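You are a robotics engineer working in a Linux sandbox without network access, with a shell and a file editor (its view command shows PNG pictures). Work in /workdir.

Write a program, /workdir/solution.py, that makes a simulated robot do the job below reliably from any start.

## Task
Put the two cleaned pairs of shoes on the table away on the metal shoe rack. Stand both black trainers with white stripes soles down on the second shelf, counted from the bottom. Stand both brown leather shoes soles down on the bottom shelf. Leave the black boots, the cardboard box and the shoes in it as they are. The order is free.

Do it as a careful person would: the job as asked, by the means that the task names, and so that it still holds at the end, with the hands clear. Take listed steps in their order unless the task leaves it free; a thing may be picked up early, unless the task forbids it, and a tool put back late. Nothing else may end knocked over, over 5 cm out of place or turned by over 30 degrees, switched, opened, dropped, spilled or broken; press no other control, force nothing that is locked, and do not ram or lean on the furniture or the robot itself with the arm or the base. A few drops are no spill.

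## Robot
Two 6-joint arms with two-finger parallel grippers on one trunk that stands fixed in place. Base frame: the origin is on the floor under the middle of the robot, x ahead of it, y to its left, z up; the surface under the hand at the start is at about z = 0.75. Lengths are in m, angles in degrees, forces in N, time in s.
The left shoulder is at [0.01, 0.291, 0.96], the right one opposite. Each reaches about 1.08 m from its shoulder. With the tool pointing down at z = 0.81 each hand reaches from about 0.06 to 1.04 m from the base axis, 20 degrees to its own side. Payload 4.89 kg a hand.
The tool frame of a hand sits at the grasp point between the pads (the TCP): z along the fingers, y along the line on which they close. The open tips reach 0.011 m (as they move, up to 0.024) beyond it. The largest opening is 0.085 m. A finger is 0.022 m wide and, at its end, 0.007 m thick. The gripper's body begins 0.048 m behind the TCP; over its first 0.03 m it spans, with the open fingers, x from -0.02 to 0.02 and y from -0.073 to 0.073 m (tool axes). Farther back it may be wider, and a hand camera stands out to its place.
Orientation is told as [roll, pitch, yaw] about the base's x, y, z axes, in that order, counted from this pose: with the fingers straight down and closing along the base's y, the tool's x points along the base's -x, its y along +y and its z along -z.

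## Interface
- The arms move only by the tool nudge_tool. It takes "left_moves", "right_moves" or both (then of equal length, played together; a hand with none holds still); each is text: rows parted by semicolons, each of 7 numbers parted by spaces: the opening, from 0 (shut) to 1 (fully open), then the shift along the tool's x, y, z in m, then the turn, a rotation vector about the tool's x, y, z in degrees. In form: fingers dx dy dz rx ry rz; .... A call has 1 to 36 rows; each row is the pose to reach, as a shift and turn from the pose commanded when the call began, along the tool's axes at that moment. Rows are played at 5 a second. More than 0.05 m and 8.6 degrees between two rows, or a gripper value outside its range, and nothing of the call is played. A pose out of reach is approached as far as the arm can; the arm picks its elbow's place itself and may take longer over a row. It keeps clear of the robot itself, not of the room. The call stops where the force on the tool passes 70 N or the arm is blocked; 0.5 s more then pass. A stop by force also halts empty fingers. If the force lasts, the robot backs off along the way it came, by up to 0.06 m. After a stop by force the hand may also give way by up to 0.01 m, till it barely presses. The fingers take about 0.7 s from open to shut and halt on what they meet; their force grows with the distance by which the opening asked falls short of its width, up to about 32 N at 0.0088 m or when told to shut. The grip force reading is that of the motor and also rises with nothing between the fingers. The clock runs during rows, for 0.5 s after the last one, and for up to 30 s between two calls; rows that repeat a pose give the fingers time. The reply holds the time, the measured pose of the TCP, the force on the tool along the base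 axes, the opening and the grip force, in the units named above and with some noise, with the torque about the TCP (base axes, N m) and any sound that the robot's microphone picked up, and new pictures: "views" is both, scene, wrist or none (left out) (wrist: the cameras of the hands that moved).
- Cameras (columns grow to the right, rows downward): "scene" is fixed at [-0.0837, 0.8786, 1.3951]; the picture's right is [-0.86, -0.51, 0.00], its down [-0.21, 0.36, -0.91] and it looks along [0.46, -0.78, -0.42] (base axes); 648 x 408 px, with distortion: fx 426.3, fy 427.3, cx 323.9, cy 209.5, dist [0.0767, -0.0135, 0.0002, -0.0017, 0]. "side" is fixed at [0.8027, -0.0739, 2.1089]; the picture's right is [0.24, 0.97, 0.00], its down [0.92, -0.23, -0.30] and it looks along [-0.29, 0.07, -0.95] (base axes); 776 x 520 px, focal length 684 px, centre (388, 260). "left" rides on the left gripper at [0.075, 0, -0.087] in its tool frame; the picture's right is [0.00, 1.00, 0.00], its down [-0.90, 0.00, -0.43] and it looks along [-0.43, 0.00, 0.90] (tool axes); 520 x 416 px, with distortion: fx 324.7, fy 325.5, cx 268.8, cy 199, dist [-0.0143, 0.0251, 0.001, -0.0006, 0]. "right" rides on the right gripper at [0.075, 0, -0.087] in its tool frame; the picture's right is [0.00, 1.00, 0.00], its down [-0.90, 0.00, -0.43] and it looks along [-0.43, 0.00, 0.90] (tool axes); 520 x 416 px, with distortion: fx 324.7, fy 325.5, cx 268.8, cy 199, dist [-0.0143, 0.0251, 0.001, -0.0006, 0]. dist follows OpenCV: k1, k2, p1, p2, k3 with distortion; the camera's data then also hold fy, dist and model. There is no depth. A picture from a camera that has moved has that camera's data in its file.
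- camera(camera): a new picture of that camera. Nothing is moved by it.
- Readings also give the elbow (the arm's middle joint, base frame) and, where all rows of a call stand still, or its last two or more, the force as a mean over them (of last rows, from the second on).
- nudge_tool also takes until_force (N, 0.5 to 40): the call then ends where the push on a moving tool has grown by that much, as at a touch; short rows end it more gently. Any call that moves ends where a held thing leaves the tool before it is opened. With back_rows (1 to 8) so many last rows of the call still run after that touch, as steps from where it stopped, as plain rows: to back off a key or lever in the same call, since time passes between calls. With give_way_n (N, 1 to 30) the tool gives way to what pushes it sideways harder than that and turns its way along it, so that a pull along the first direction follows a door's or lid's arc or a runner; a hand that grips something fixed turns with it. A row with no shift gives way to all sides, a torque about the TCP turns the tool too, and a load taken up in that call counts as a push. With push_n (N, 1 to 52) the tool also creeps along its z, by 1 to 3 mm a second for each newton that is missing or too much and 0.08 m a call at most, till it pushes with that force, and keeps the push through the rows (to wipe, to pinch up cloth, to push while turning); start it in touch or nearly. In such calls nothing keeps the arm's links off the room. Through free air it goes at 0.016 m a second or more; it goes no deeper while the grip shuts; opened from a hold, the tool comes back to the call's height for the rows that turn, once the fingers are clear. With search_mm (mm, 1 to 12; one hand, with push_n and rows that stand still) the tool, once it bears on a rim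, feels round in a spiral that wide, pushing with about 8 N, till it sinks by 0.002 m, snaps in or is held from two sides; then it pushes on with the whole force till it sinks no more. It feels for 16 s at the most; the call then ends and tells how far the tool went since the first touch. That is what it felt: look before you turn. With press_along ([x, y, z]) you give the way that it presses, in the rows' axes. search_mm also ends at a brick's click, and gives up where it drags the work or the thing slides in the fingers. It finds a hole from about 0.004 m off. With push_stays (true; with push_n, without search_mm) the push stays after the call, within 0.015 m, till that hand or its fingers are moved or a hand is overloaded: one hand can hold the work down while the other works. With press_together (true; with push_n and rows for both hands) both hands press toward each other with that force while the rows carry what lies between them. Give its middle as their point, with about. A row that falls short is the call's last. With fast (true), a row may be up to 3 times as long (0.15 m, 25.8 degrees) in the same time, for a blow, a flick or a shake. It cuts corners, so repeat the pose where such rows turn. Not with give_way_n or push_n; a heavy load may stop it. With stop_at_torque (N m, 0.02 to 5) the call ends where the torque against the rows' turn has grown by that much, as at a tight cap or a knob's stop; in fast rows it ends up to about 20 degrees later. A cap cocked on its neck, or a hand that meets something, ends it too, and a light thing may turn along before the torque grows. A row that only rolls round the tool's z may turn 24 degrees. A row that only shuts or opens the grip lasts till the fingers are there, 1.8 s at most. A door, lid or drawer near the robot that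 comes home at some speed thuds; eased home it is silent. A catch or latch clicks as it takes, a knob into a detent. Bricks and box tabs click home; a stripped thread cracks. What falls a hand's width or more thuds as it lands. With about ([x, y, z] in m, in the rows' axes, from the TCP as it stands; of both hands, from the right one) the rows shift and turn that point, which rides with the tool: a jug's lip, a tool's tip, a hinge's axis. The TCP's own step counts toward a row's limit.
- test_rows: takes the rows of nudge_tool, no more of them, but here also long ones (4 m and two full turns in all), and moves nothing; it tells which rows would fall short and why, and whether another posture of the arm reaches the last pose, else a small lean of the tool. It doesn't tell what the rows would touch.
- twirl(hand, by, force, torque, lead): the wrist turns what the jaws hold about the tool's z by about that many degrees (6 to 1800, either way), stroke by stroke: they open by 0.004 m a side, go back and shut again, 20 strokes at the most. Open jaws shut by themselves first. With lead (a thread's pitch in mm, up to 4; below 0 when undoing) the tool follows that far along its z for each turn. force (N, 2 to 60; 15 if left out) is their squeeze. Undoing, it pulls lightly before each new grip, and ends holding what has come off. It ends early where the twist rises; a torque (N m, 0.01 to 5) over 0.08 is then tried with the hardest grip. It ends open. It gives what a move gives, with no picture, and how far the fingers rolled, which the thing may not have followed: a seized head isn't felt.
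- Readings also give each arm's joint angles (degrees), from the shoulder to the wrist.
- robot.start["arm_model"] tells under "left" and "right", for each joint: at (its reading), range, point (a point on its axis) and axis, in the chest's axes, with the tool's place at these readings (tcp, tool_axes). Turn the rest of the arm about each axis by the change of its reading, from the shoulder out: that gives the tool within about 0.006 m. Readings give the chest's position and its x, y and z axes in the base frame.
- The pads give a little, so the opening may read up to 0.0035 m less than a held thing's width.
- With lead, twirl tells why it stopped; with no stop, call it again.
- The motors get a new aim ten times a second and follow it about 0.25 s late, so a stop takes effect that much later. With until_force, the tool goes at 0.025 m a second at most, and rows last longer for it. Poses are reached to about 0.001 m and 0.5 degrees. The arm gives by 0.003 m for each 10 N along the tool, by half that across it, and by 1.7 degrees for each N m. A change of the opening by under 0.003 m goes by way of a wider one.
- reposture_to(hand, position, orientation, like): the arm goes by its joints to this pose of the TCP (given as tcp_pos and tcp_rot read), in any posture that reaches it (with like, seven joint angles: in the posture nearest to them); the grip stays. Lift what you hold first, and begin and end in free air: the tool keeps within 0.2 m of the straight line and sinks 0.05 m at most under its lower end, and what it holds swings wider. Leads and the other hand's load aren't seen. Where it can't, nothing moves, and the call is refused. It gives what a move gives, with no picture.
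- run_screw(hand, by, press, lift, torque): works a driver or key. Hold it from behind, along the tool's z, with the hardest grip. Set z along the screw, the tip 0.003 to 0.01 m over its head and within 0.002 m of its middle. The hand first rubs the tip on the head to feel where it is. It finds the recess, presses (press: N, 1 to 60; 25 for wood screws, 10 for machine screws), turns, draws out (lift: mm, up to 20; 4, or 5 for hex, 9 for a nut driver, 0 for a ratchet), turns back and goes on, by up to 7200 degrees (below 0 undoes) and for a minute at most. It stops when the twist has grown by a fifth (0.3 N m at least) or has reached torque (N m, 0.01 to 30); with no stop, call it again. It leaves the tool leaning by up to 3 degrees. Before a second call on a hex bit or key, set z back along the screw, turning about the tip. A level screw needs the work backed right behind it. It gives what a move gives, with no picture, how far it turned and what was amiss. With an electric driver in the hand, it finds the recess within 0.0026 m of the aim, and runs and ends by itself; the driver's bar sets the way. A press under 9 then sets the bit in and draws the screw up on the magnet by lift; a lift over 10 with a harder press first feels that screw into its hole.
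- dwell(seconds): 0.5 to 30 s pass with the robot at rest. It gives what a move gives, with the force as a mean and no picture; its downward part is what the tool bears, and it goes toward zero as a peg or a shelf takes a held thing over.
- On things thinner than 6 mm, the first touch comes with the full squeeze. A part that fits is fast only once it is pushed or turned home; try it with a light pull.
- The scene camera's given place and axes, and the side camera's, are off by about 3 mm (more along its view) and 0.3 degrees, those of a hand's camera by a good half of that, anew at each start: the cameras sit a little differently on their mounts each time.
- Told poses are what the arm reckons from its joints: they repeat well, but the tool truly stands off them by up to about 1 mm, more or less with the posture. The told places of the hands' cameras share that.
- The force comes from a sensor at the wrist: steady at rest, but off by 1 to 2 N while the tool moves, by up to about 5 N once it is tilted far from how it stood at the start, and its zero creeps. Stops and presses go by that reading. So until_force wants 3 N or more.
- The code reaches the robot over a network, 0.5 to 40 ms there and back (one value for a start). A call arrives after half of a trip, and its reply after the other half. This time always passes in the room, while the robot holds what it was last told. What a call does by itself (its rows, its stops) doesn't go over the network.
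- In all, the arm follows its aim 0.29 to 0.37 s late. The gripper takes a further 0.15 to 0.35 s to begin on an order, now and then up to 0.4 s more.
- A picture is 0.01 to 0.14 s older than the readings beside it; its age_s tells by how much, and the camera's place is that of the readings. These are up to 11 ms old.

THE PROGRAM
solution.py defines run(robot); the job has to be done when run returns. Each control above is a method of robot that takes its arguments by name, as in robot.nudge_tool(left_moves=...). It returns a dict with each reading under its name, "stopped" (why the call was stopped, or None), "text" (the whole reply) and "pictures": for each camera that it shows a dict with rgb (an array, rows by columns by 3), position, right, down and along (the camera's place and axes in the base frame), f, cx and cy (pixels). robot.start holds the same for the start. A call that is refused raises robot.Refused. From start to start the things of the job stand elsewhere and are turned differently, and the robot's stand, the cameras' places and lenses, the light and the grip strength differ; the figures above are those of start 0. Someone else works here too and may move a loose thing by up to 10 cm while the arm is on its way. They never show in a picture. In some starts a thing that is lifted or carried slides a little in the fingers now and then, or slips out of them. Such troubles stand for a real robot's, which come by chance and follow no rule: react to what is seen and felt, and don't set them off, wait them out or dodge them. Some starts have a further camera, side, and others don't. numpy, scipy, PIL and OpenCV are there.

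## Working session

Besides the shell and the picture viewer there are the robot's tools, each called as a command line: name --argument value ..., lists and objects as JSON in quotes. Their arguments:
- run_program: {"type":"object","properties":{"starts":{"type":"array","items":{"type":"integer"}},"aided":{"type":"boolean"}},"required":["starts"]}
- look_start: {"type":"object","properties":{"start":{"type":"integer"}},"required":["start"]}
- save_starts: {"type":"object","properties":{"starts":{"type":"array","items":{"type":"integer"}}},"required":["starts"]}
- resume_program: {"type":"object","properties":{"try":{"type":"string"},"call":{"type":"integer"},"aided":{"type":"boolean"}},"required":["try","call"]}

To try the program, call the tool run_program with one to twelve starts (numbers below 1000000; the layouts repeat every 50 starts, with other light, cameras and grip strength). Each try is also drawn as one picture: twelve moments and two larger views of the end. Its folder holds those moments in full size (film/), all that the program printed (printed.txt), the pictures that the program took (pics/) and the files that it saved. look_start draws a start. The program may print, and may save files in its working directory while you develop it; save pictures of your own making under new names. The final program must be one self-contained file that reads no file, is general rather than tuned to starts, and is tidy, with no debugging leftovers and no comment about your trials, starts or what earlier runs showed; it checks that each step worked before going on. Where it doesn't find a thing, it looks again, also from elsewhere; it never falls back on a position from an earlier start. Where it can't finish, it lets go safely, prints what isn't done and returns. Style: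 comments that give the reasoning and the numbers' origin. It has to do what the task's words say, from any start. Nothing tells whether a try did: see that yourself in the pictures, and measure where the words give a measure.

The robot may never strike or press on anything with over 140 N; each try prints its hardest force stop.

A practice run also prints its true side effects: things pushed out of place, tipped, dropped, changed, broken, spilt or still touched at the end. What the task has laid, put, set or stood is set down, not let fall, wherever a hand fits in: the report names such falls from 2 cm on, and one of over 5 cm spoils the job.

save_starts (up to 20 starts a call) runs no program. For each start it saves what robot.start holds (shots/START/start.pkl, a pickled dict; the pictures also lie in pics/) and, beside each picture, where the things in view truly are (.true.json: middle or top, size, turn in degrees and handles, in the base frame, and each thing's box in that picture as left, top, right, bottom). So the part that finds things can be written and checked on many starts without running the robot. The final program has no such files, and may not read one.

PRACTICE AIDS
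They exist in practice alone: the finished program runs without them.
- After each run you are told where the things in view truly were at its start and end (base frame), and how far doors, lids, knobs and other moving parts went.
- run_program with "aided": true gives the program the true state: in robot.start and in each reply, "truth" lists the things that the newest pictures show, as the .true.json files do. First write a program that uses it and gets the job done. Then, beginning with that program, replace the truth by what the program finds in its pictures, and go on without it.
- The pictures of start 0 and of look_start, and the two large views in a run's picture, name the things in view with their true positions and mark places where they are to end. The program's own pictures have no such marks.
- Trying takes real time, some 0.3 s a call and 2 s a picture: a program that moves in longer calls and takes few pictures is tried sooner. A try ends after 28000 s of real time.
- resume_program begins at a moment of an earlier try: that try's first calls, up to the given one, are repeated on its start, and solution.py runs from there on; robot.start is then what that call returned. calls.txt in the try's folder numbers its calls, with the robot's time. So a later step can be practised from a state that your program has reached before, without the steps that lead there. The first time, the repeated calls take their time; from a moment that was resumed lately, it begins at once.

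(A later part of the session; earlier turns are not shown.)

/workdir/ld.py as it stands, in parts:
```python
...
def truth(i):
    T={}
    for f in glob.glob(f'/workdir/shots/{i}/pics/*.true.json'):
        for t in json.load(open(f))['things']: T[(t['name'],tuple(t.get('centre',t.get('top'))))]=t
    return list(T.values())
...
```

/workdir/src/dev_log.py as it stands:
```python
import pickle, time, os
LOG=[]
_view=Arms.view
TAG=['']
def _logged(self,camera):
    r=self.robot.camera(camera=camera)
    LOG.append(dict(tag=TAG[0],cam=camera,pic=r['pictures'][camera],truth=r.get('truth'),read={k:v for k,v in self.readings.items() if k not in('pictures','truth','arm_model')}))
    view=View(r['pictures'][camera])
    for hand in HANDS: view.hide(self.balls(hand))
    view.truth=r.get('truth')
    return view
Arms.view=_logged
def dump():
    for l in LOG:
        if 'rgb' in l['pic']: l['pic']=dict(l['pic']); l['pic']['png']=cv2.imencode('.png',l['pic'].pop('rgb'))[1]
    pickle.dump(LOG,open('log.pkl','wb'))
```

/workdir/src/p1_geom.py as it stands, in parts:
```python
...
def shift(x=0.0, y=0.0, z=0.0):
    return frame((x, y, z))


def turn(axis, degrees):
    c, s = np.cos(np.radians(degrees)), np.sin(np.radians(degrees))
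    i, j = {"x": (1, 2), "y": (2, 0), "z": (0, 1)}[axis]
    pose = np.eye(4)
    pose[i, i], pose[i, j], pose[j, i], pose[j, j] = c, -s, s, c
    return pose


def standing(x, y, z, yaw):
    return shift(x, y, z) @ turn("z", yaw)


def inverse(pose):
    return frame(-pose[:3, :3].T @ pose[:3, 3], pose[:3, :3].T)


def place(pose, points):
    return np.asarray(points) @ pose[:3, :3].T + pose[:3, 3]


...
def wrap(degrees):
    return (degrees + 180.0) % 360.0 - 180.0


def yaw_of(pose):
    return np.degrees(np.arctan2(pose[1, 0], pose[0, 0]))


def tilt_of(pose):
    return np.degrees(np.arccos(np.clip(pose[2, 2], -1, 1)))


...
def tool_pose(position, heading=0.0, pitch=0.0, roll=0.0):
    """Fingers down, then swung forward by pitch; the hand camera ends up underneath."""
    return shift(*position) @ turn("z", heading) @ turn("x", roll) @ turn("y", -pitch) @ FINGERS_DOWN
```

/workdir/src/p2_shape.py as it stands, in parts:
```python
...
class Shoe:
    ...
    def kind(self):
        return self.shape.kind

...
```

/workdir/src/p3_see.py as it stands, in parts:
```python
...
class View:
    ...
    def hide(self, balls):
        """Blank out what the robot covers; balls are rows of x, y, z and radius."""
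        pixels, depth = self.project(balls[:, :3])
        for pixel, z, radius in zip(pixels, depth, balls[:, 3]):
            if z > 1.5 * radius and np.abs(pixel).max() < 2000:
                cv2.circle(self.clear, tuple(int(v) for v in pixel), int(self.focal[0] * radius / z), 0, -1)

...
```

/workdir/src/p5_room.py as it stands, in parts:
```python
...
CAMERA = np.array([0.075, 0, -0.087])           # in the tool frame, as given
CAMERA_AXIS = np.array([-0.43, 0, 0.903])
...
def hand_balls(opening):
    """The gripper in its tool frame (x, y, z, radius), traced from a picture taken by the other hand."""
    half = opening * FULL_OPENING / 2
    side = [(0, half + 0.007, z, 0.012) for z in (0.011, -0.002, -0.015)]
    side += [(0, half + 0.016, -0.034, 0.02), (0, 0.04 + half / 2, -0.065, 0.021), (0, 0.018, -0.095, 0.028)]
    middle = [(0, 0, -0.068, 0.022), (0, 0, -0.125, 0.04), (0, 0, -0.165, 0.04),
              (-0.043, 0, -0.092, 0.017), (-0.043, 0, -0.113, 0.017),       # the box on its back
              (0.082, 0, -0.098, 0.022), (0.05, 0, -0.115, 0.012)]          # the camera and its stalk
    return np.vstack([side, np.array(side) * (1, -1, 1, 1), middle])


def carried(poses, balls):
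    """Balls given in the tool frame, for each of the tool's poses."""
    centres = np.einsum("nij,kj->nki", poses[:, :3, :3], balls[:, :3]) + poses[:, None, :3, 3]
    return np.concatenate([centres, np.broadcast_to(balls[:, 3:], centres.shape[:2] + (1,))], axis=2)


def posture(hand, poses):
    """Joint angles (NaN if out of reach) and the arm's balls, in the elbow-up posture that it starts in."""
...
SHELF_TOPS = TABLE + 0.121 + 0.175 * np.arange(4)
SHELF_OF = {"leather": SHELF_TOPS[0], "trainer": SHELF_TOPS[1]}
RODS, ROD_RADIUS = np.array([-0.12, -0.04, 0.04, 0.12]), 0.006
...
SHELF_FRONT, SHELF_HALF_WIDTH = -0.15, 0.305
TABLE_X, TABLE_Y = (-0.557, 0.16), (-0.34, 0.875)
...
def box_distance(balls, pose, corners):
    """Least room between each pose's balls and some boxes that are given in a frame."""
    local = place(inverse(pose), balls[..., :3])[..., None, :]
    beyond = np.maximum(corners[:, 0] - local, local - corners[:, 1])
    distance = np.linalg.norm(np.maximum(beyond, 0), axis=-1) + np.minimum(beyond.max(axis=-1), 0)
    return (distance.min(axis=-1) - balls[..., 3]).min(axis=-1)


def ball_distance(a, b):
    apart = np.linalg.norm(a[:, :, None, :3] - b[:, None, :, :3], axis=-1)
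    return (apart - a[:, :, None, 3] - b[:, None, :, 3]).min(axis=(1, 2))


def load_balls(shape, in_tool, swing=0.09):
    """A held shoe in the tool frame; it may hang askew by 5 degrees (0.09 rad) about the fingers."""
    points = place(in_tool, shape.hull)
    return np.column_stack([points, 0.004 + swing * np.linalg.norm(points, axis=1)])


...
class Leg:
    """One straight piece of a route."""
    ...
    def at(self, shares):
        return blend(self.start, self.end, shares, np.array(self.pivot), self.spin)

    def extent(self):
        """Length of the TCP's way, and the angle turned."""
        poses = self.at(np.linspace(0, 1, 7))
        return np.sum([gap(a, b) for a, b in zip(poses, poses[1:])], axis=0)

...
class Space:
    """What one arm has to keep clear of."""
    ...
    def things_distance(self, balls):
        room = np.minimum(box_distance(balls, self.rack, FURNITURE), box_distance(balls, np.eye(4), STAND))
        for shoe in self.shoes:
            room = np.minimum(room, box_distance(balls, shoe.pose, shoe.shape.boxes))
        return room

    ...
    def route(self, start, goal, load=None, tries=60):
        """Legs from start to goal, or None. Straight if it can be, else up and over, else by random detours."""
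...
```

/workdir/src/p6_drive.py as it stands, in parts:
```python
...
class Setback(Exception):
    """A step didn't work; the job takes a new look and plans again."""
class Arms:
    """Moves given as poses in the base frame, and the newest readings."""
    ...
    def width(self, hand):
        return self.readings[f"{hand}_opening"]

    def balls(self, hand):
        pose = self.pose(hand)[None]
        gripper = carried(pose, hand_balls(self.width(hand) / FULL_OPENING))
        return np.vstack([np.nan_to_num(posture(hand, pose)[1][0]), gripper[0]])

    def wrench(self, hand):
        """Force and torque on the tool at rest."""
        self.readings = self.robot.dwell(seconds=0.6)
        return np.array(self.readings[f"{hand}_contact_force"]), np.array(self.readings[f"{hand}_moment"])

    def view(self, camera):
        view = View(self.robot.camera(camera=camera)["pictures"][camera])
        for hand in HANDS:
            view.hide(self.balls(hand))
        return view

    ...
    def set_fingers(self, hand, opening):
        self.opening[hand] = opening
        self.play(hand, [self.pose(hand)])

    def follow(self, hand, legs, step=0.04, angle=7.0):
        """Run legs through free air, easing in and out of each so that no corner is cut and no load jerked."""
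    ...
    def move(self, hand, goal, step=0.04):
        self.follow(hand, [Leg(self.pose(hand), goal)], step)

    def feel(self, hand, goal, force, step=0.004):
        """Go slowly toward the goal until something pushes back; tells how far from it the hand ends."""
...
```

View /workdir/pics/a.png

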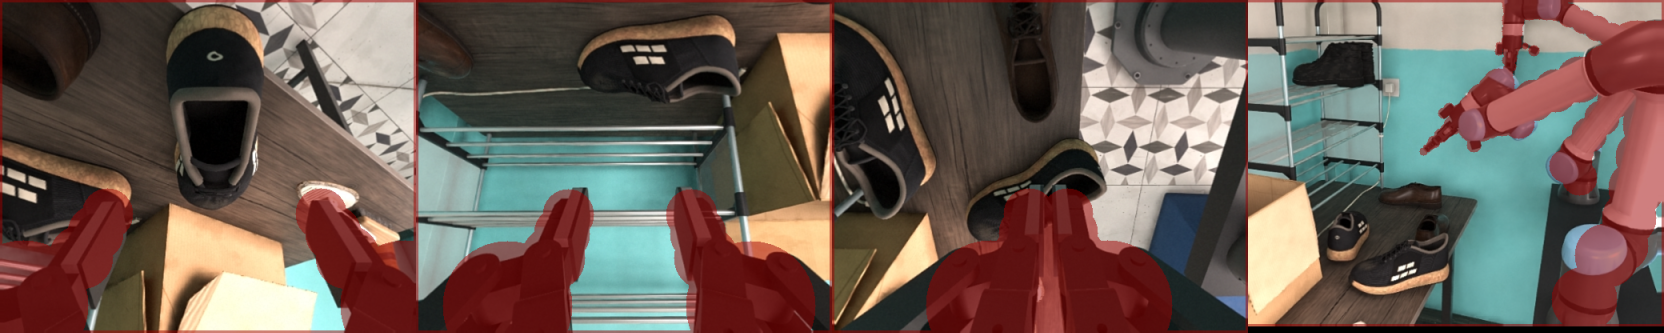

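```bash
cd /workdir; python3 - <<'E'
s=open('/workdir/src/p5_room.py').read()
s=s.replace("""    side += [(0, half + 0.016, -0.034, 0.02), (0, 0.04 + half / 2, -0.065, 0.021), (0, 0.018, -0.095, 0.028)]
""","""    side += [(0, half + 0.016, -0.034, 0.02), (0, 0.032 + 0.75 * half, -0.048, 0.017),
             (0, 0.043 + half / 2, -0.068, 0.019), (0, 0.018, -0.095, 0.028)]
""")
open('/workdir/src/p5_room.py','w').write(s)
s=open('/workdir/src/p3_see.py').read()
s=s.replace("int(self.focal[0] * radius / z), 0, -1)","int(self.focal[0] * (radius + 0.003) / z), 0, -1)")
open('/workdir/src/p3_see.py','w').write(s)
E
cat > src/p7_plan.py <<'E'
# --------------------------------------------------------------------------
# Choosing what to do next
# --------------------------------------------------------------------------

# The fingers pinch one side of the collar. The weight hangs 6 cm ahead of them and would
# turn the shoe in the pads, so each grip sits where the heel then bears against the finger.
# Rows: TCP in the shoe's frame (x, y, z), the tool's pitch, the wall's angle to the shoe's axis.
# Only the first, flat grip fits under the shelf above; the steeper ones need less room behind the heel.
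GRIPS = {"trainer": [(-0.072, 0.028, 0.093, 44, -4), (-0.100, 0.028, 0.090, 8, 2)],
         "leather": [(-0.068, 0.026, 0.064, 45, -3), (-0.075, 0.026, 0.059, 20, -4), (-0.088, 0.026, 0.061, 4, 0)]}
WALL_LEAN = 6           # the collar leans inward by this much
PINCH_OPENING = 0.34    # 29 mm: the inner finger then runs down the middle of the 45 mm opening
APPROACH = 0.1          # from here the fingertips clear the heel and the camera sees the opening
PAIR_SPACING = 0.17     # leaves room for the gripper's knuckles beside the first shoe
PARKED = {"left": tool_pose((0.26, 0.56, 1.28), 20), "right": tool_pose((0.30, -0.36, 1.30), 0)}


def grips_of(kind, flat_only=False):
    """Tool poses in the shoe's frame; a steep hand may also turn its camera toward the toe."""
    poses = []
    for x, y, z, pitch, angle in GRIPS[kind][:1 if flat_only else None]:
        for side in (1, -1):
            pose = tool_pose((x, side * y, z), side * angle, pitch, side * WALL_LEAN)
            poses += [pose] if pitch > 10 else [pose, pose @ turn("z", 180)]
    return poses


def backed(pose, distance=APPROACH):
    return pose @ shift(z=-distance)


def looking(target, heading, elevation, distance):
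    """Tool pose whose camera sees the target 8 degrees off its axis, on the side away from the fingers."""
    aside = np.degrees(np.arcsin(-CAMERA_AXIS[0])) - 8
    pose = tool_pose((0, 0, 0), heading, 90 - aside - elevation)
    sight = np.array([-np.sin(np.radians(aside)), 0, np.cos(np.radians(aside))])
    return shift(*target) @ pose @ shift(*-(CAMERA + distance * sight))


def insertion(rack, shape, depth, y):
    """The shoe's poses on its way onto its shelf: in front of the rack, nearly in, just above the rods.

    It goes in high and toe up, as far as the 16 cm between two shelves allow, because a
    shoe only ever sags in the fingers. It comes down as the gripper nears the rod above."""
    top = SHELF_OF[shape.kind]
    high = min(0.04, 0.148 - shape.height)
    return [rack @ shift(x, y, top + z) @ turn("y", -toe_up) for x, z, toe_up in (
        (RODS[0] - 0.045 - shape.length / 2, high + 0.004, 3), (depth - 0.04, high, 2), (depth, 0.009, 0))]


@dataclass
class Plan:
    hand: str
    shoe: Shoe
    grip: np.ndarray        # the tool in the shoe's frame
    goal: np.ndarray        # where the shoe is to stand
    on_rack: bool


class Planner:
    def __init__(self, rack, shoes):
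        self.rack, self.shoes = rack, shoes

    def space(self, hand, without=None, opening=PINCH_OPENING):
        parked = PARKED[OTHER[hand]][None]
        other = np.vstack([posture(OTHER[hand], parked)[1][0], carried(parked, hand_balls(1.0))[0]])
        return Space(hand, self.rack, [shoe for shoe in self.shoes if shoe is not without], other, opening)

    def reach_room(self, hand, shoe, grip, pose=None):
        """Room for the hand on its last stretch to a grip, the shoe being where it is or at pose."""
        tool = (shoe.pose if pose is None else pose) @ grip
        return self.space(hand, shoe).room(Leg(backed(tool), tool).at([0, 0.35, 0.7, 1]))

    def clear_above(self, hand, shoe, pose, grip):
        """The lowest tool pose straight above a grip at which the held shoe is clear of everything."""
        space, tool = self.space(hand, shoe), pose @ grip
        load = load_balls(shoe.shape, inverse(grip))
        for height in (0.04, 0.07, 0.1, 0.13, 0.16):
            raised = shift(z=height) @ tool
            if space.room(raised) < 0:
                return None
            if space.room(raised, load) >= 0:
                return raised
        return None

    def slots(self, kind):
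        """Places along the shelf, best first: a pair stands side by side, about the middle if it can."""
        mates = [place(inverse(self.rack), shoe.middle)[1] for shoe in self.shoes
                 if shoe.kind == kind and shelf_under(self.rack, shoe) == SHELF_OF[kind]]
        if mates:
            wanted = [mates[0] + side * (PAIR_SPACING + more) for more in (0, 0.04, 0.08, 0.14) for side in (1, -1)]
        else:
            wanted = [side * y for y in (PAIR_SPACING / 2, 0.14, 0.2, 0.0) for side in (1, -1)]
        return [y for y in wanted if abs(y) < SHELF_HALF_WIDTH - 0.09]

    def way_in(self, hand, shoe, grip, y):
        """How deep this grip can set the shoe into the rack at y, or None.

        The gripper meets the front rod of the shelf above before the shoe is fully in."""
        space = self.space(hand, shoe)
        for depth in np.arange(-0.02, -0.052, -0.005):
            tools = [pose @ grip for pose in insertion(self.rack, shoe.shape, depth, y)]
            down = shift(z=-0.009) @ tools[-1]
            path = np.concatenate([Leg(a, b).poses() for a, b in zip(tools, tools[1:])]
                                  + [Leg(down, backed(down)).poses()])
            if space.room(path) >= 0:
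                sole = carried(path, load_balls(shoe.shape, inverse(grip), swing=0.02))
                beside = [box_distance(sole, other.pose, other.shape.boxes).min() for other in space.shoes]
                return depth if min(beside, default=1) > 0 else None
        return None

    def to_rack(self, shoe, pose=None, shunned=()):
        """A plan that takes the shoe straight to its shelf, from where it is or from pose."""
        pose = shoe.pose if pose is None else pose
        options = [(self.reach_room(hand, shoe, grip, pose), hand, grip)
                   for hand in HANDS for grip in grips_of(shoe.kind, flat_only=True)]
        options = [option for option in options if option[0] >= 0]
        options.sort(key=lambda option: (was_tried(shunned, shoe, *option[1:]), -min(option[0], 0.02),
                                         (option[1] == "left") != (pose[1, 3] > 0)))
        for _, hand, grip in options:
            raised = self.clear_above(hand, shoe, pose, grip)
            for y in self.slots(shoe.kind) if raised is not None else ():
                depth = self.way_in(hand, shoe, grip, y)
                if depth is None:
                    continue
                entry = insertion(self.rack, shoe.shape, depth, y)[0] @ grip
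                if self.space(hand, shoe).route(raised, entry, load_balls(shoe.shape, inverse(grip)), tries=16):
                    return Plan(hand, shoe, grip, self.rack @ shift(depth, y, SHELF_OF[shoe.kind]), True)
        return None

    def free_spots(self, shoe):
        """Places on the table, toe toward the rack, that the shoe fits in; near and straight ones first."""
        spots = []
        outline = np.column_stack([shoe.shape.hull, np.full(len(shoe.shape.hull), 0.025)])
        others = self.space("left", shoe)
        for x, y, yaw in itertools.product((-0.305, -0.345, -0.385), np.arange(-0.24, 0.37, 0.04),
                                           (0, 20, -20, 40, -40, 60, -60)):
            pose = self.rack @ standing(x, y, TABLE, yaw)
            # Lifted by its own margin, so that the table top doesn't count as being in the way.
            if others.things_distance(carried((shift(z=0.027) @ pose)[None], outline))[0] >= 0:
                if place(inverse(self.rack) @ pose, shoe.shape.hull)[:, 1].min() > TABLE_Y[0] + 0.02:
                    spots.append((np.linalg.norm(pose[:2, 3] - shoe.pose[:2, 3]) + 0.003 * abs(yaw), pose))
        return [pose for _, pose in sorted(spots, key=lambda spot: spot[0])]

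    def to_table(self, shoe, shunned=()):
        """A plan that turns the shoe and sets it down where the flat grip has room."""
        options = [(self.reach_room(hand, shoe, grip), hand, grip) for hand in HANDS for grip in grips_of(shoe.kind)]
        options = [(room, hand, grip, self.clear_above(hand, shoe, shoe.pose, grip))
                   for room, hand, grip in options if room >= 0]
        options = [option for option in options if option[3] is not None]
        options.sort(key=lambda option: (was_tried(shunned, shoe, *option[1:3]), -min(option[0], 0.015),
                                         (option[1] == "left") != (shoe.pose[1, 3] > 0)))
        routes = 0
        for spot in self.free_spots(shoe) if options else ():
            if max(self.reach_room(hand, shoe, grip, spot)
                   for hand in HANDS for grip in grips_of(shoe.kind, flat_only=True)) < 0.012:
                continue
            for _, hand, grip, raised in options:
                above = self.reach_room(hand, shoe, grip, spot) >= 0 and self.clear_above(hand, shoe, spot, grip)
                if not isinstance(above, np.ndarray):
                    continue
                routes += 1
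                if routes > 60:
                    return None
                if self.space(hand, shoe).route(raised, above, load_balls(shoe.shape, inverse(grip)), tries=16):
                    if self.to_rack(shoe, spot):
                        return Plan(hand, shoe, grip, spot, False)
                    break
        return None

    def next_plan(self, shunned=()):
        """Shoes that can go straight in go first, which also makes room to turn the others."""
        waiting = [shoe for shoe in self.shoes if not is_put_away(self.rack, shoe)]
        waiting.sort(key=lambda shoe: shoe.pose[0, 3])
        for make in (self.to_rack, self.to_table):
            for shoe in waiting:
                plan = make(shoe, shunned=shunned)
                if plan:
                    return plan
        return None


def was_tried(plans, shoe, hand, grip):
    """How often this grip has already failed on a shoe at about this place."""
    return sum(plan.hand == hand and np.allclose(plan.grip, grip) and gap(plan.shoe.pose, shoe.pose)[0] < 0.02
               for plan in plans)


def shelf_under(rack, shoe):
    """Height of the shelf that the shoe is on, or None."""
    x, y, z = place(inverse(rack), shoe.middle)
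    below = [top for top in SHELF_TOPS if top < z]
    return below[-1] if below and x > RODS[0] and abs(y) < SHELF_HALF_WIDTH else None


def is_put_away(rack, shoe):
    return shelf_under(rack, shoe) == SHELF_OF[shoe.kind] and tilt_of(shoe.pose) < 15


E
cat > src/p8_job.py <<'E'
# --------------------------------------------------------------------------
# The job
# --------------------------------------------------------------------------

class Job:
    def __init__(self, robot):
        self.arms = Arms(robot)
        # Until the rack is found, keep off all the room that it could take up.
        self.rack = shift(x=0.76)
        self.shoes = []
        self.failed = []

    # ---- getting about

    def space(self, hand, without=None):
        return Space(hand, self.rack, [shoe for shoe in self.shoes if shoe is not without],
                     self.arms.balls(OTHER[hand]), self.arms.opening[hand])

    def try_travel(self, hand, goal, opening=None):
        """Take the empty hand to the goal if there is a free way."""
        space = self.space(hand)
        space.opening = max(space.opening, opening or 0)
        legs = space.route(self.arms.pose(hand), goal)
        if legs is None:
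            return False
        self.arms.opening[hand] = space.opening if opening is None else opening
        self.arms.follow(hand, [leg for leg in legs if leg.extent() @ (1, 0.001) > 0.004])
        return True

    def travel(self, hand, goal, opening=None):
        if not self.try_travel(hand, goal, opening):
            raise Setback(f"there is no free way for the {hand} hand")

    def park(self, hand):
        self.travel(hand, PARKED[hand], 1.0)

    def look(self, hand, target, sights):
        """A picture of the target from the first free one of (heading, elevation, distance), or None."""
        for sight in sights:
            if self.try_travel(hand, looking(target, *sight), 1.0):
                return self.arms.view(hand)
        return None

    # ---- looking

    def rack_views(self):
        views = []
        for hand, side in zip(HANDS, (1, -1)):
            self.travel(hand, tool_pose((0.38, side * 0.2, 1.2), 0, 38), 1.0)
            views.append(self.arms.view(hand))
        return views

    def table_views(self):
        views = []
        for hand, y in zip(HANDS, (0.25, -0.13)):
            target = place(self.rack, (-0.36, y, TABLE))
            sights = [(0, elevation, distance) for elevation in (86, 80, 72) for distance in (0.58, 0.5)]
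            views.append(self.look(hand, target, sights))
        return [view for view in views if view]

    def look_at_load(self, plan, shoe):
        side = 1 if plan.hand == "right" else -1
        sights = [(-side * heading, elevation, distance) for distance in (0.38, 0.46)
                  for elevation in (40, 55, 70) for heading in (75, 55, 35)]
        return self.look(OTHER[plan.hand], shoe.middle, sights)

    # ---- moving one shoe

    def pick(self, plan):
        hand, arms = plan.hand, self.arms
        self.park(OTHER[hand])
        self.travel(hand, backed(plan.shoe.pose @ plan.grip), PINCH_OPENING)
        self.check_place(plan)
        tool = plan.shoe.pose @ plan.grip
        arms.move(hand, backed(tool, 0.075))
        short = arms.feel(hand, tool, 6, step=0.005)
        print("short", round(short, 4), arms.readings["stopped"] is not None)
        if short > 0.014:
            arms.move(hand, backed(tool), step=0.02)
            raise Setback("the fingers met something above the collar")
        if arms.readings["stopped"]:
            arms.move(hand, backed(arms.pose(hand), 0.003))
        grip = inverse(plan.shoe.pose) @ arms.pose(hand)
        self.empty = arms.wrench(hand)
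        arms.set_fingers(hand, 0.0)
        print("width", arms.width(hand))
        if not 0.004 < arms.width(hand) < 0.02:
            arms.set_fingers(hand, PINCH_OPENING)
            arms.move(hand, backed(tool), step=0.02)
            raise Setback("the fingers didn't close on the collar")
        return grip

    def carry(self, plan, grip, goal):
        hand, arms = plan.hand, self.arms
        legs = self.space(hand, plan.shoe).route(arms.pose(hand), goal, load_balls(plan.shoe.shape, inverse(grip)))
        if legs is None:
            raise Setback("there is no free way for the shoe")
        arms.follow(hand, legs, step=0.035, angle=6.5)

    def set_down(self, plan, grip):
        hand, arms = plan.hand, self.arms
        short = arms.feel(hand, shift(z=-0.015) @ plan.goal @ grip, 7, step=0.002)
        print("down at", round(short - 0.015, 4), arms.readings[hand + "_contact_force"])
        self.note(plan, grip, "down")
        arms.set_fingers(hand, PINCH_OPENING)
        arms.move(hand, backed(arms.pose(hand)), step=0.02)
        plan.shoe.pose = plan.goal

    def move_shoe(self, plan):
        hand, arms, shoe = plan.hand, self.arms, plan.shoe
        planner = Planner(self.rack, self.shoes)
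        grip = self.pick(plan)
        self.note(plan, grip, "closed")
        raised = planner.clear_above(hand, shoe, shoe.pose, plan.grip)
        rise = 0.1 if raised is None else raised[2, 3] - (shoe.pose @ plan.grip)[2, 3]
        arms.move(hand, shift(z=rise) @ arms.pose(hand), step=0.025)
        self.note(plan, grip, "lifted")
        if plan.on_rack:
            depth, y = (inverse(self.rack) @ plan.goal)[:2, 3]
            entry, nearly, above = insertion(self.rack, shoe.shape, depth, y)
            self.carry(plan, grip, entry @ grip)
            self.note(plan, grip, "entry")
            for pose in (nearly, above):
                short = arms.feel(hand, pose @ grip, 9, step=0.007 if pose is nearly else 0.004)
                print("in", round(short, 4))
                if short > 0.012:
                    raise Setback("the shoe caught on the rack")
        else:
            above = planner.clear_above(hand, shoe, plan.goal, plan.grip)
            self.carry(plan, grip, above @ inverse(plan.grip) @ grip)
            self.note(plan, grip, "above")
            arms.move(hand, shift(z=0.025) @ plan.goal @ grip, step=0.02)
        self.set_down(plan, grip)
        self.note(plan, grip, "released")
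        if plan.on_rack:
            self.push_home(hand, shoe)

    def push_home(self, hand, shoe):
        arms = self.arms
        heel = place(inverse(self.rack) @ shoe.pose, (-shoe.shape.length / 2, 0, 0))
        # At this pitch the fingertips reach 20 mm ahead of the TCP and meet the heel just above its sole.
        start, end = (self.rack @ tool_pose((x - 0.02, heel[1], SHELF_OF[shoe.kind] + 0.04), 0, 42)
                      for x in (heel[0] - 0.03, SHELF_FRONT))
        if heel[0] < SHELF_FRONT - 0.008 and self.try_travel(hand, start, 0.25):
            print("push", round(arms.feel(hand, end, 12), 4))
            arms.move(hand, backed(shift(x=-0.02) @ end, 0.02))
            shoe.pose = shift(SHELF_FRONT - heel[0]) @ shoe.pose

    def do(self):
        self.locate_rack()
        self.survey()
        for _ in range(14):
            plan = Planner(self.rack, self.shoes).next_plan(self.failed)
            if plan is None:
                break
            print("plan", plan.hand, plan.shoe.kind, plan.shoe.pose[:2, 3].round(3), round(yaw_of(plan.shoe.pose)),
                  plan.grip[:2, 3], plan.on_rack, (inverse(self.rack) @ plan.goal)[:2, 3].round(3),
                  round(yaw_of(plan.goal)), self.arms.readings["time"])
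            try:
                self.move_shoe(plan)
            except Setback as setback:
                print("setback:", setback)
                self.failed.append(plan)
                if self.arms.opening[plan.hand] == 0:
                    if self.arms.width(plan.hand) > 0.003:
                        return
                    self.arms.move(plan.hand, backed(self.arms.pose(plan.hand)))
                self.park(plan.hand)
                self.survey()
        for hand in HANDS:
            self.park(hand)


E
cat > src/dev_aided.py <<'E'
KIND={'black trainer':'trainer','leather shoe':'leather'}
def true_shoes(truth):
    return [(Shoe(SHAPES[KIND[t['name']],1],standing(t['centre'][0],t['centre'][1],t['centre'][2]-t['size'][2]/2,t['yaw'])),t) for t in truth if t['name'] in KIND]
def show(t):
    L,W,H=t['size']; T=np.radians(t['tilt']); e=t['foot_top_z'][1]-t['foot_top_z'][0]-H*np.cos(T)
    a=np.linspace(0,np.pi/2 if t['tilt']>40 else np.arctan2(L,W),50); k=np.argmin(abs(L*np.sin(T)*np.sin(a)+W*np.sin(T)*np.cos(a)-e))
    return f"p{t['tilt']*np.sin(a[k]):.0f} r{t['tilt']*np.cos(a[k]):.0f}"
class Aided(Job):
    def locate_rack(self):
        TAG[0]='rack'; vs=self.rack_views()
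        t=[t for v in vs for t in v.truth if t['name']=='bottom rack shelf'][0]
        self.rack=shift(*t['top'][:2])
    def survey(self):
        TAG[0]='table'; vs=self.table_views(); TAG[0]='scene'; vs.append(self.arms.view('scene'))
        D={tuple(t['centre']):(s,t) for v in vs for s,t in true_shoes(v.truth)}
        for s,t in D.values():
            if t['tilt']>10: print('TILTED',t)
        self.shoes=[s for s,t in D.values() if t['tilt']<=10]
    def check_place(self,plan):
        TAG[0]='pre'; v=self.arms.view(plan.hand); TAG[0]='x'
        c=[s for s,t in true_shoes(v.truth or []) if s.kind==plan.shoe.kind and gap(s.pose,plan.shoe.pose)[0]<0.12] or [s for s,t in true_shoes(self.arms.view('scene').truth) if s.kind==plan.shoe.kind]
        s=min(c,key=lambda s:gap(s.pose,plan.shoe.pose)[0]); d,a=gap(s.pose,plan.shoe.pose)
        if d>0.015 or a>8: raise Setback(f'moved {d:.3f} {a:.0f}')
        plan.shoe.pose=s.pose
    def note(self,plan,grip,tag):
        h=plan.hand; f,m=self.arms.wrench(h); E=self.arms.pose(h)@inverse(grip) if tag!='released' else plan.goal
        TAG[0]=tag; vs=[self.arms.view(h)]; LOG[-1].update(expect=E,kind=plan.shoe.kind)
        if tag=='entry':
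            TAG[0]='load'; v=self.look_at_load(plan,Shoe(plan.shoe.shape,E))
            if v: vs.append(v); LOG[-1].update(expect=E,kind=plan.shoe.kind)
            else: print('no look')
        e=Shoe(plan.shoe.shape,E)
        def cands(): return [(s,t) for v in vs for s,t in true_shoes(v.truth) if s.kind==plan.shoe.kind and np.linalg.norm(t['centre']-e.middle)<0.08]
        if not cands():
            TAG[0]=tag+'_scene'; vs.append(self.arms.view('scene')); LOG[-1].update(expect=E,kind=plan.shoe.kind)
        txt=f'  {tag:8s} w{self.arms.width(h):.4f} g{self.arms.readings[h+"_grip_force"]} F{(f-self.empty[0]).round(1)} M{((m-self.empty[1])@E[:3,:3]).round(2)}'
        for s,t in cands()[:1]:
            txt+=f' d{((t["centre"]-e.middle)@E[:3,:3]*1000).round()} yaw{wrap(t["yaw"]-yaw_of(E)):.0f} {show(t)}'
            if tag=='released': plan.shoe.pose=s.pose
        print(txt)
        if tag!='released' and self.arms.width(h)<0.003: raise Setback('LOST')
def run(robot):
    try: Aided(robot).do()
    finally: dump()
E
cat > build.sh <<'E'
#!/bin/bash
cd /workdir
cat src/p[0-9]*.py > solution.py
case $1 in
 final) ;;
 log) cat src/dev_log.py src/dev_run.py >> solution.py;;
 *) cat src/dev_log.py src/dev_$1.py >> solution.py;;
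esac
python3 -m py_compile solution.py
E
chmod +x build.sh; ./build.sh aided
cat > plantest.py <<'E'
from ld import *
import time,sys
for i in range(30):
    T=truth(i); rack=shift(*[t for t in T if 'top' in t][0]['top'][:2])
    shoes=[Shoe(SHAPES[KIND[t['name']],1],standing(*t['centre'][:2],TABLE,t['yaw'])) for t in T if t['name'] in KIND]
    out=[];t0=time.time()
    for k in range(12):
        p=Planner(rack,shoes).next_plan()
        if not p: break
        g=inverse(rack)@p.goal
        out.append(f'{p.shoe.kind[0]}{yaw_of(p.shoe.pose):.0f}{p.hand[0].upper()}'+(f'>[{g[0,3]*1000:.0f},{g[1,3]*100:.0f}]' if p.on_rack else f'~{yaw_of(g):.0f}'))
        p.shoe.pose=p.goal
    print(i,'OK ' if all(is_put_away(rack,s) for s in shoes) else 'BAD',f'{time.time()-t0:.0f}s',' '.join(out),flush=True)
E
timeout 550 python3 plantest.py
```

```text
0 BAD 3s l-111R~0 l0R>[-50,8] t146L~0 t0R>[-40,0] l0R~0 l0R>[-50,-12]
1 BAD 57s t38L>[-40,8] l-84L>[-50,-8]
2 BAD 57s t112L>[-40,8] l0R>[-50,-8]
3 BAD 55s t50L>[-40,8] l0R>[-50,-8]
4 OK  12s l0R>[-50,9] l0R>[-50,-8] t-158L~0 t0R>[-40,0] t-90L~0 t0L>[-40,17]
5 BAD 50s t-97L>[-40,8] l0R>[-50,-8]
6 BAD 46s t-100L>[-40,8] l0R>[-50,-8]
7 BAD 53s t127R>[-40,8] l0R>[-50,-8]
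8 BAD 1s l-64R>[-50,8] l0R>[-50,-8] t156L~-60 t-60L>[-40,8]
9 BAD 19s t72L>[-40,8] l0R>[-50,-8] l0R>[-50,16]
10 BAD 48s t98L>[-40,8] l0R>[-50,-8]
11 BAD 53s t0L>[-40,8] l-71R>[-50,-8]
12 BAD 0s l-7R>[-50,8] l0R>[-50,-8]
13 BAD 1s l0R>[-50,8] l0R>[-50,-8] t-36L~0 t0R>[-40,8]
14 BAD 27s t71L>[-40,8] l0R>[-50,-8] l177R~0 l0R>[-50,16]
15 BAD 1s l-86R>[-50,8] l0R>[-50,-8] t-137L~-60 t-60L>[-40,8]
16 BAD 42s t86L>[-40,8] l4R>[-50,-8]
17 BAD 0s l88R>[-50,8] l0R~0 l0L>[-50,-8]
```

```bash
cd /workdir
cat > dbg.py <<'E'
from ld import *
def why(sp,poses,load=None):
    poses=np.reshape(poses,(-1,4,4)); j,arm=posture(sp.hand,poses)
    bad=~((j>JOINT_RANGE[:,0])&(j<JOINT_RANGE[:,1]))
    if bad.any(): return f'joint {j[bad.any(1)][0].round()}'
    held=hand_balls(sp.opening)+(0,0,0,HAND_MARGIN); nh=len(held)
    hb=held if load is None else np.vstack([held,load]); held=carried(poses,hb)
    mv=np.concatenate([arm[:,3:]+(0,0,0,ARM_MARGIN),held],1); na=arm.shape[1]-3
    res=[]
    def nm(k): return f'arm{k+3}' if k<na else ('hand' if k-na<nh else 'load')+str(hb[k-na,:3].round(3))
    for name,pose,B in [('F',sp.rack,FURNITURE),('S',np.eye(4),STAND)]+[(s.kind,s.pose,s.shape.boxes) for s in sp.shoes]:
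        for i in range(len(B)):
            d=box_distance(mv[:,:,None],pose,B[i:i+1]).min(0); res.append((round(d.min(),3),f'{name}{i}',nm(d.argmin())))
    res.append((round(ball_distance(held,arm[:,:INNER_ARM]).min()-0.015,3),'self',''))
    res.append((round(ball_distance(mv,sp.other_arm[None]).min()-0.025,3),'other',''))
    return [f'{a} {b} {c}' for a,b,c in sorted(res)[:2]]
def world(i):
    T=truth(i); rack=shift(*[t for t in T if 'top' in t][0]['top'][:2])
    return rack,[Shoe(SHAPES[KIND[t['name']],1],standing(*t['centre'][:2],TABLE,t['yaw'])) for t in T if t['name'] in KIND]
E
cat > t.py <<'E'
from dbg import *
rack,shoes=world(1); P=Planner(rack,shoes)
t=[s for s in shoes if abs(yaw_of(s.pose)+76)<1][0]
for h in HANDS:
    for g in grips_of('trainer'):
        T=t.pose@g; print(h,g[:2,3],why(P.space(h,t),Leg(backed(T),T).at([0,.5,1])))
for k in ('leather','trainer'):
  g=grips_of(k)[0]; sh=SHAPES[k,1]; P=Planner(rack,[])
  for d in (-0.02,-0.03,-0.04):
    print(k,d,[why(P.space('left'),p@g)[0] for p in insertion(rack,sh,d,0.08)[1:]])
rack,shoes=world(0); P=Planner(rack,[])
for k in ('leather','trainer'):
  for y in (0.085,-0.085):
   for h in HANDS:
    g=grips_of(k)[0]; sh=SHAPES[k,1]; print(k,y,h,why(P.space(h),insertion(rack,sh,-0.04,y)[0]@g,load_balls(sh,inverse(g))))
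E
python3 t.py
```

```text
left [-0.072  0.028] ['-0.073 F14 arm26', '-0.053 F11 arm27']
left [-0.072 -0.028] ['-0.039 F14 arm25', '-0.029 F12 hand[ 0.     0.05  -0.068]']
left [-0.1    0.028] ['-0.021 F12 hand[ 0.082  0.    -0.098]', '-0.008 F11 hand[ 0.082  0.    -0.098]']
left [-0.1    0.028] ['-0.007 F12 hand[-0.043  0.    -0.092]', '0.008 F14 arm18']
left [-0.1   -0.028] ['-0.001 F12 arm27', '-0.001 F14 hand[ 0.082  0.    -0.098]']
left [-0.1   -0.028] ['-0.001 F12 arm27', '0.02 F14 arm18']
right [-0.072  0.028] joint [ 46.  nan  nan  nan 127. 137.]
right [-0.072 -0.028] joint [ 47.  nan  nan  nan 125. 126.]
right [-0.1    0.028] joint [ 38.  nan  nan  nan 100. 112.]
right [-0.1    0.028] joint [ 38.  nan  nan  nan 100. -68.]
right [-0.1   -0.028] joint [ 38.  nan  nan  nan  95. 116.]
right [-0.1   -0.028] joint [ 38.  nan  nan  nan  95. -64.]
leather -0.02 ['0.019 F4 hand[ 0.     0.03  -0.034]', '-0.026 F4 hand[-0.043  0.    -0.092]']
leather -0.03 ['0.026 F4 hand[ 0.     0.03  -0.034]', '-0.016 F4 hand[-0.043  0.    -0.092]']
leather -0.04 ['0.033 F4 hand[ 0.     0.03  -0.034]', '-0.006 F4 hand[-0.043  0.    -0.092]']
trainer -0.02 ['0.015 F5 hand[ 0.     0.03  -0.034]', '-0.013 F5 hand[ 0.     0.05  -0.068]']
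trainer -0.03 ['0.023 F5 hand[ 0.     0.03  -0.034]', '-0.004 F5 hand[ 0.     0.05  -0.068]']
trainer -0.04 ['0.032 F5 hand[ 0.     0.03  -0.034]', '0.005 F5 hand[ 0.     0.043 -0.048]']
leather 0.085 left ['0.052 F3 load[-0.107 -0.028  0.177]', '0.074 F4 load[-0.115 -0.026  0.162]']
leather 0.085 right ['0.047 other ', '0.052 F3 load[-0.107 -0.028  0.177]']
leather -0.085 left ['0.052 F3 load[-0.107 -0.028  0.177]', '0.074 F4 load[-0.115 -0.026  0.162]']
leather -0.085 right ['0.052 F3 load[-0.107 -0.028  0.177]', '0.074 F4 load[-0.115 -0.026  0.162]']
trainer 0.085 left ['0.039 F4 load[-0.108 -0.027  0.204]', '0.079 F5 load[-0.119 -0.025  0.187]']
trainer 0.085 right ['-0.003 other ', '0.039 F4 load[-0.108 -0.027  0.204]']
trainer -0.085 left ['0.039 F4 load[-0.108 -0.027  0.204]', '0.073 F10 load[-0.113 -0.021  0.151]']
trainer -0.085 right ['0.039 F4 load[-0.108 -0.027  0.204]', '0.064 F1 arm10']
```

```bash
cd /workdir && ls && wc -l src/* && cat src/p1_geom.py
```

```text
__pycache__
base.py
build.sh
dbg.py
ld.py
mont.py
p2_fitted.py
pics
plantest.py
runs
shapefit.py
shots
solution.py
src
start0
summ.py
t.py
viz.py
   44 src/dev_aided.py
   16 src/dev_log.py
   78 src/p1_geom.py
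  112 src/p2_shape.py
  165 src/p3_see.py
  230 src/p5_room.py
   85 src/p6_drive.py
  199 src/p7_plan.py
  173 src/p8_job.py
 1102 total
import itertools
from dataclasses import dataclass

import cv2
import numpy as np
from scipy.interpolate import PchipInterpolator
from scipy.ndimage import gaussian_filter1d
from scipy.spatial.transform import Rotation

TABLE = 0.75                # height of the table top, given with the robot
HANDS = ("left", "right")
OTHER = {"left": "right", "right": "left"}


# --------------------------------------------------------------------------
# Poses: 4 x 4 matrices, lengths in m, angles in degrees
# --------------------------------------------------------------------------

def frame(position=(0, 0, 0), rotation=np.eye(3)):
    pose = np.eye(4)
    pose[:3, :3], pose[:3, 3] = rotation, position
    return pose


def shift(x=0.0, y=0.0, z=0.0):
    return frame((x, y, z))


def turn(axis, degrees):
    c, s = np.cos(np.radians(degrees)), np.sin(np.radians(degrees))
    i, j = {"x": (1, 2), "y": (2, 0), "z": (0, 1)}[axis]
    pose = np.eye(4)
    pose[i, i], pose[i, j], pose[j, i], pose[j, j] = c, -s, s, c
    return pose


def standing(x, y, z, yaw):
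    return shift(x, y, z) @ turn("z", yaw)


def inverse(pose):
    return frame(-pose[:3, :3].T @ pose[:3, 3], pose[:3, :3].T)


def place(pose, points):
    return np.asarray(points) @ pose[:3, :3].T + pose[:3, 3]


def unit(vectors):
    return vectors / (np.linalg.norm(vectors, axis=-1, keepdims=True) + 1e-12)


def wrap(degrees):
    return (degrees + 180.0) % 360.0 - 180.0


def yaw_of(pose):
    return np.degrees(np.arctan2(pose[1, 0], pose[0, 0]))


def tilt_of(pose):
    return np.degrees(np.arccos(np.clip(pose[2, 2], -1, 1)))


def gap(a, b):
    """Distance and angle between two poses."""
    cosine = (np.trace(a[:3, :3].T @ b[:3, :3]) - 1) / 2
    return np.linalg.norm(a[:3, 3] - b[:3, 3]), np.degrees(np.arccos(np.clip(cosine, -1, 1)))


FINGERS_DOWN = frame(rotation=np.diag([-1.0, 1.0, -1.0]))


def tool_pose(position, heading=0.0, pitch=0.0, roll=0.0):
    """Fingers down, then swung forward by pitch; the hand camera ends up underneath."""
    return shift(*position) @ turn("z", heading) @ turn("x", roll) @ turn("y", -pitch) @ FINGERS_DOWN
```

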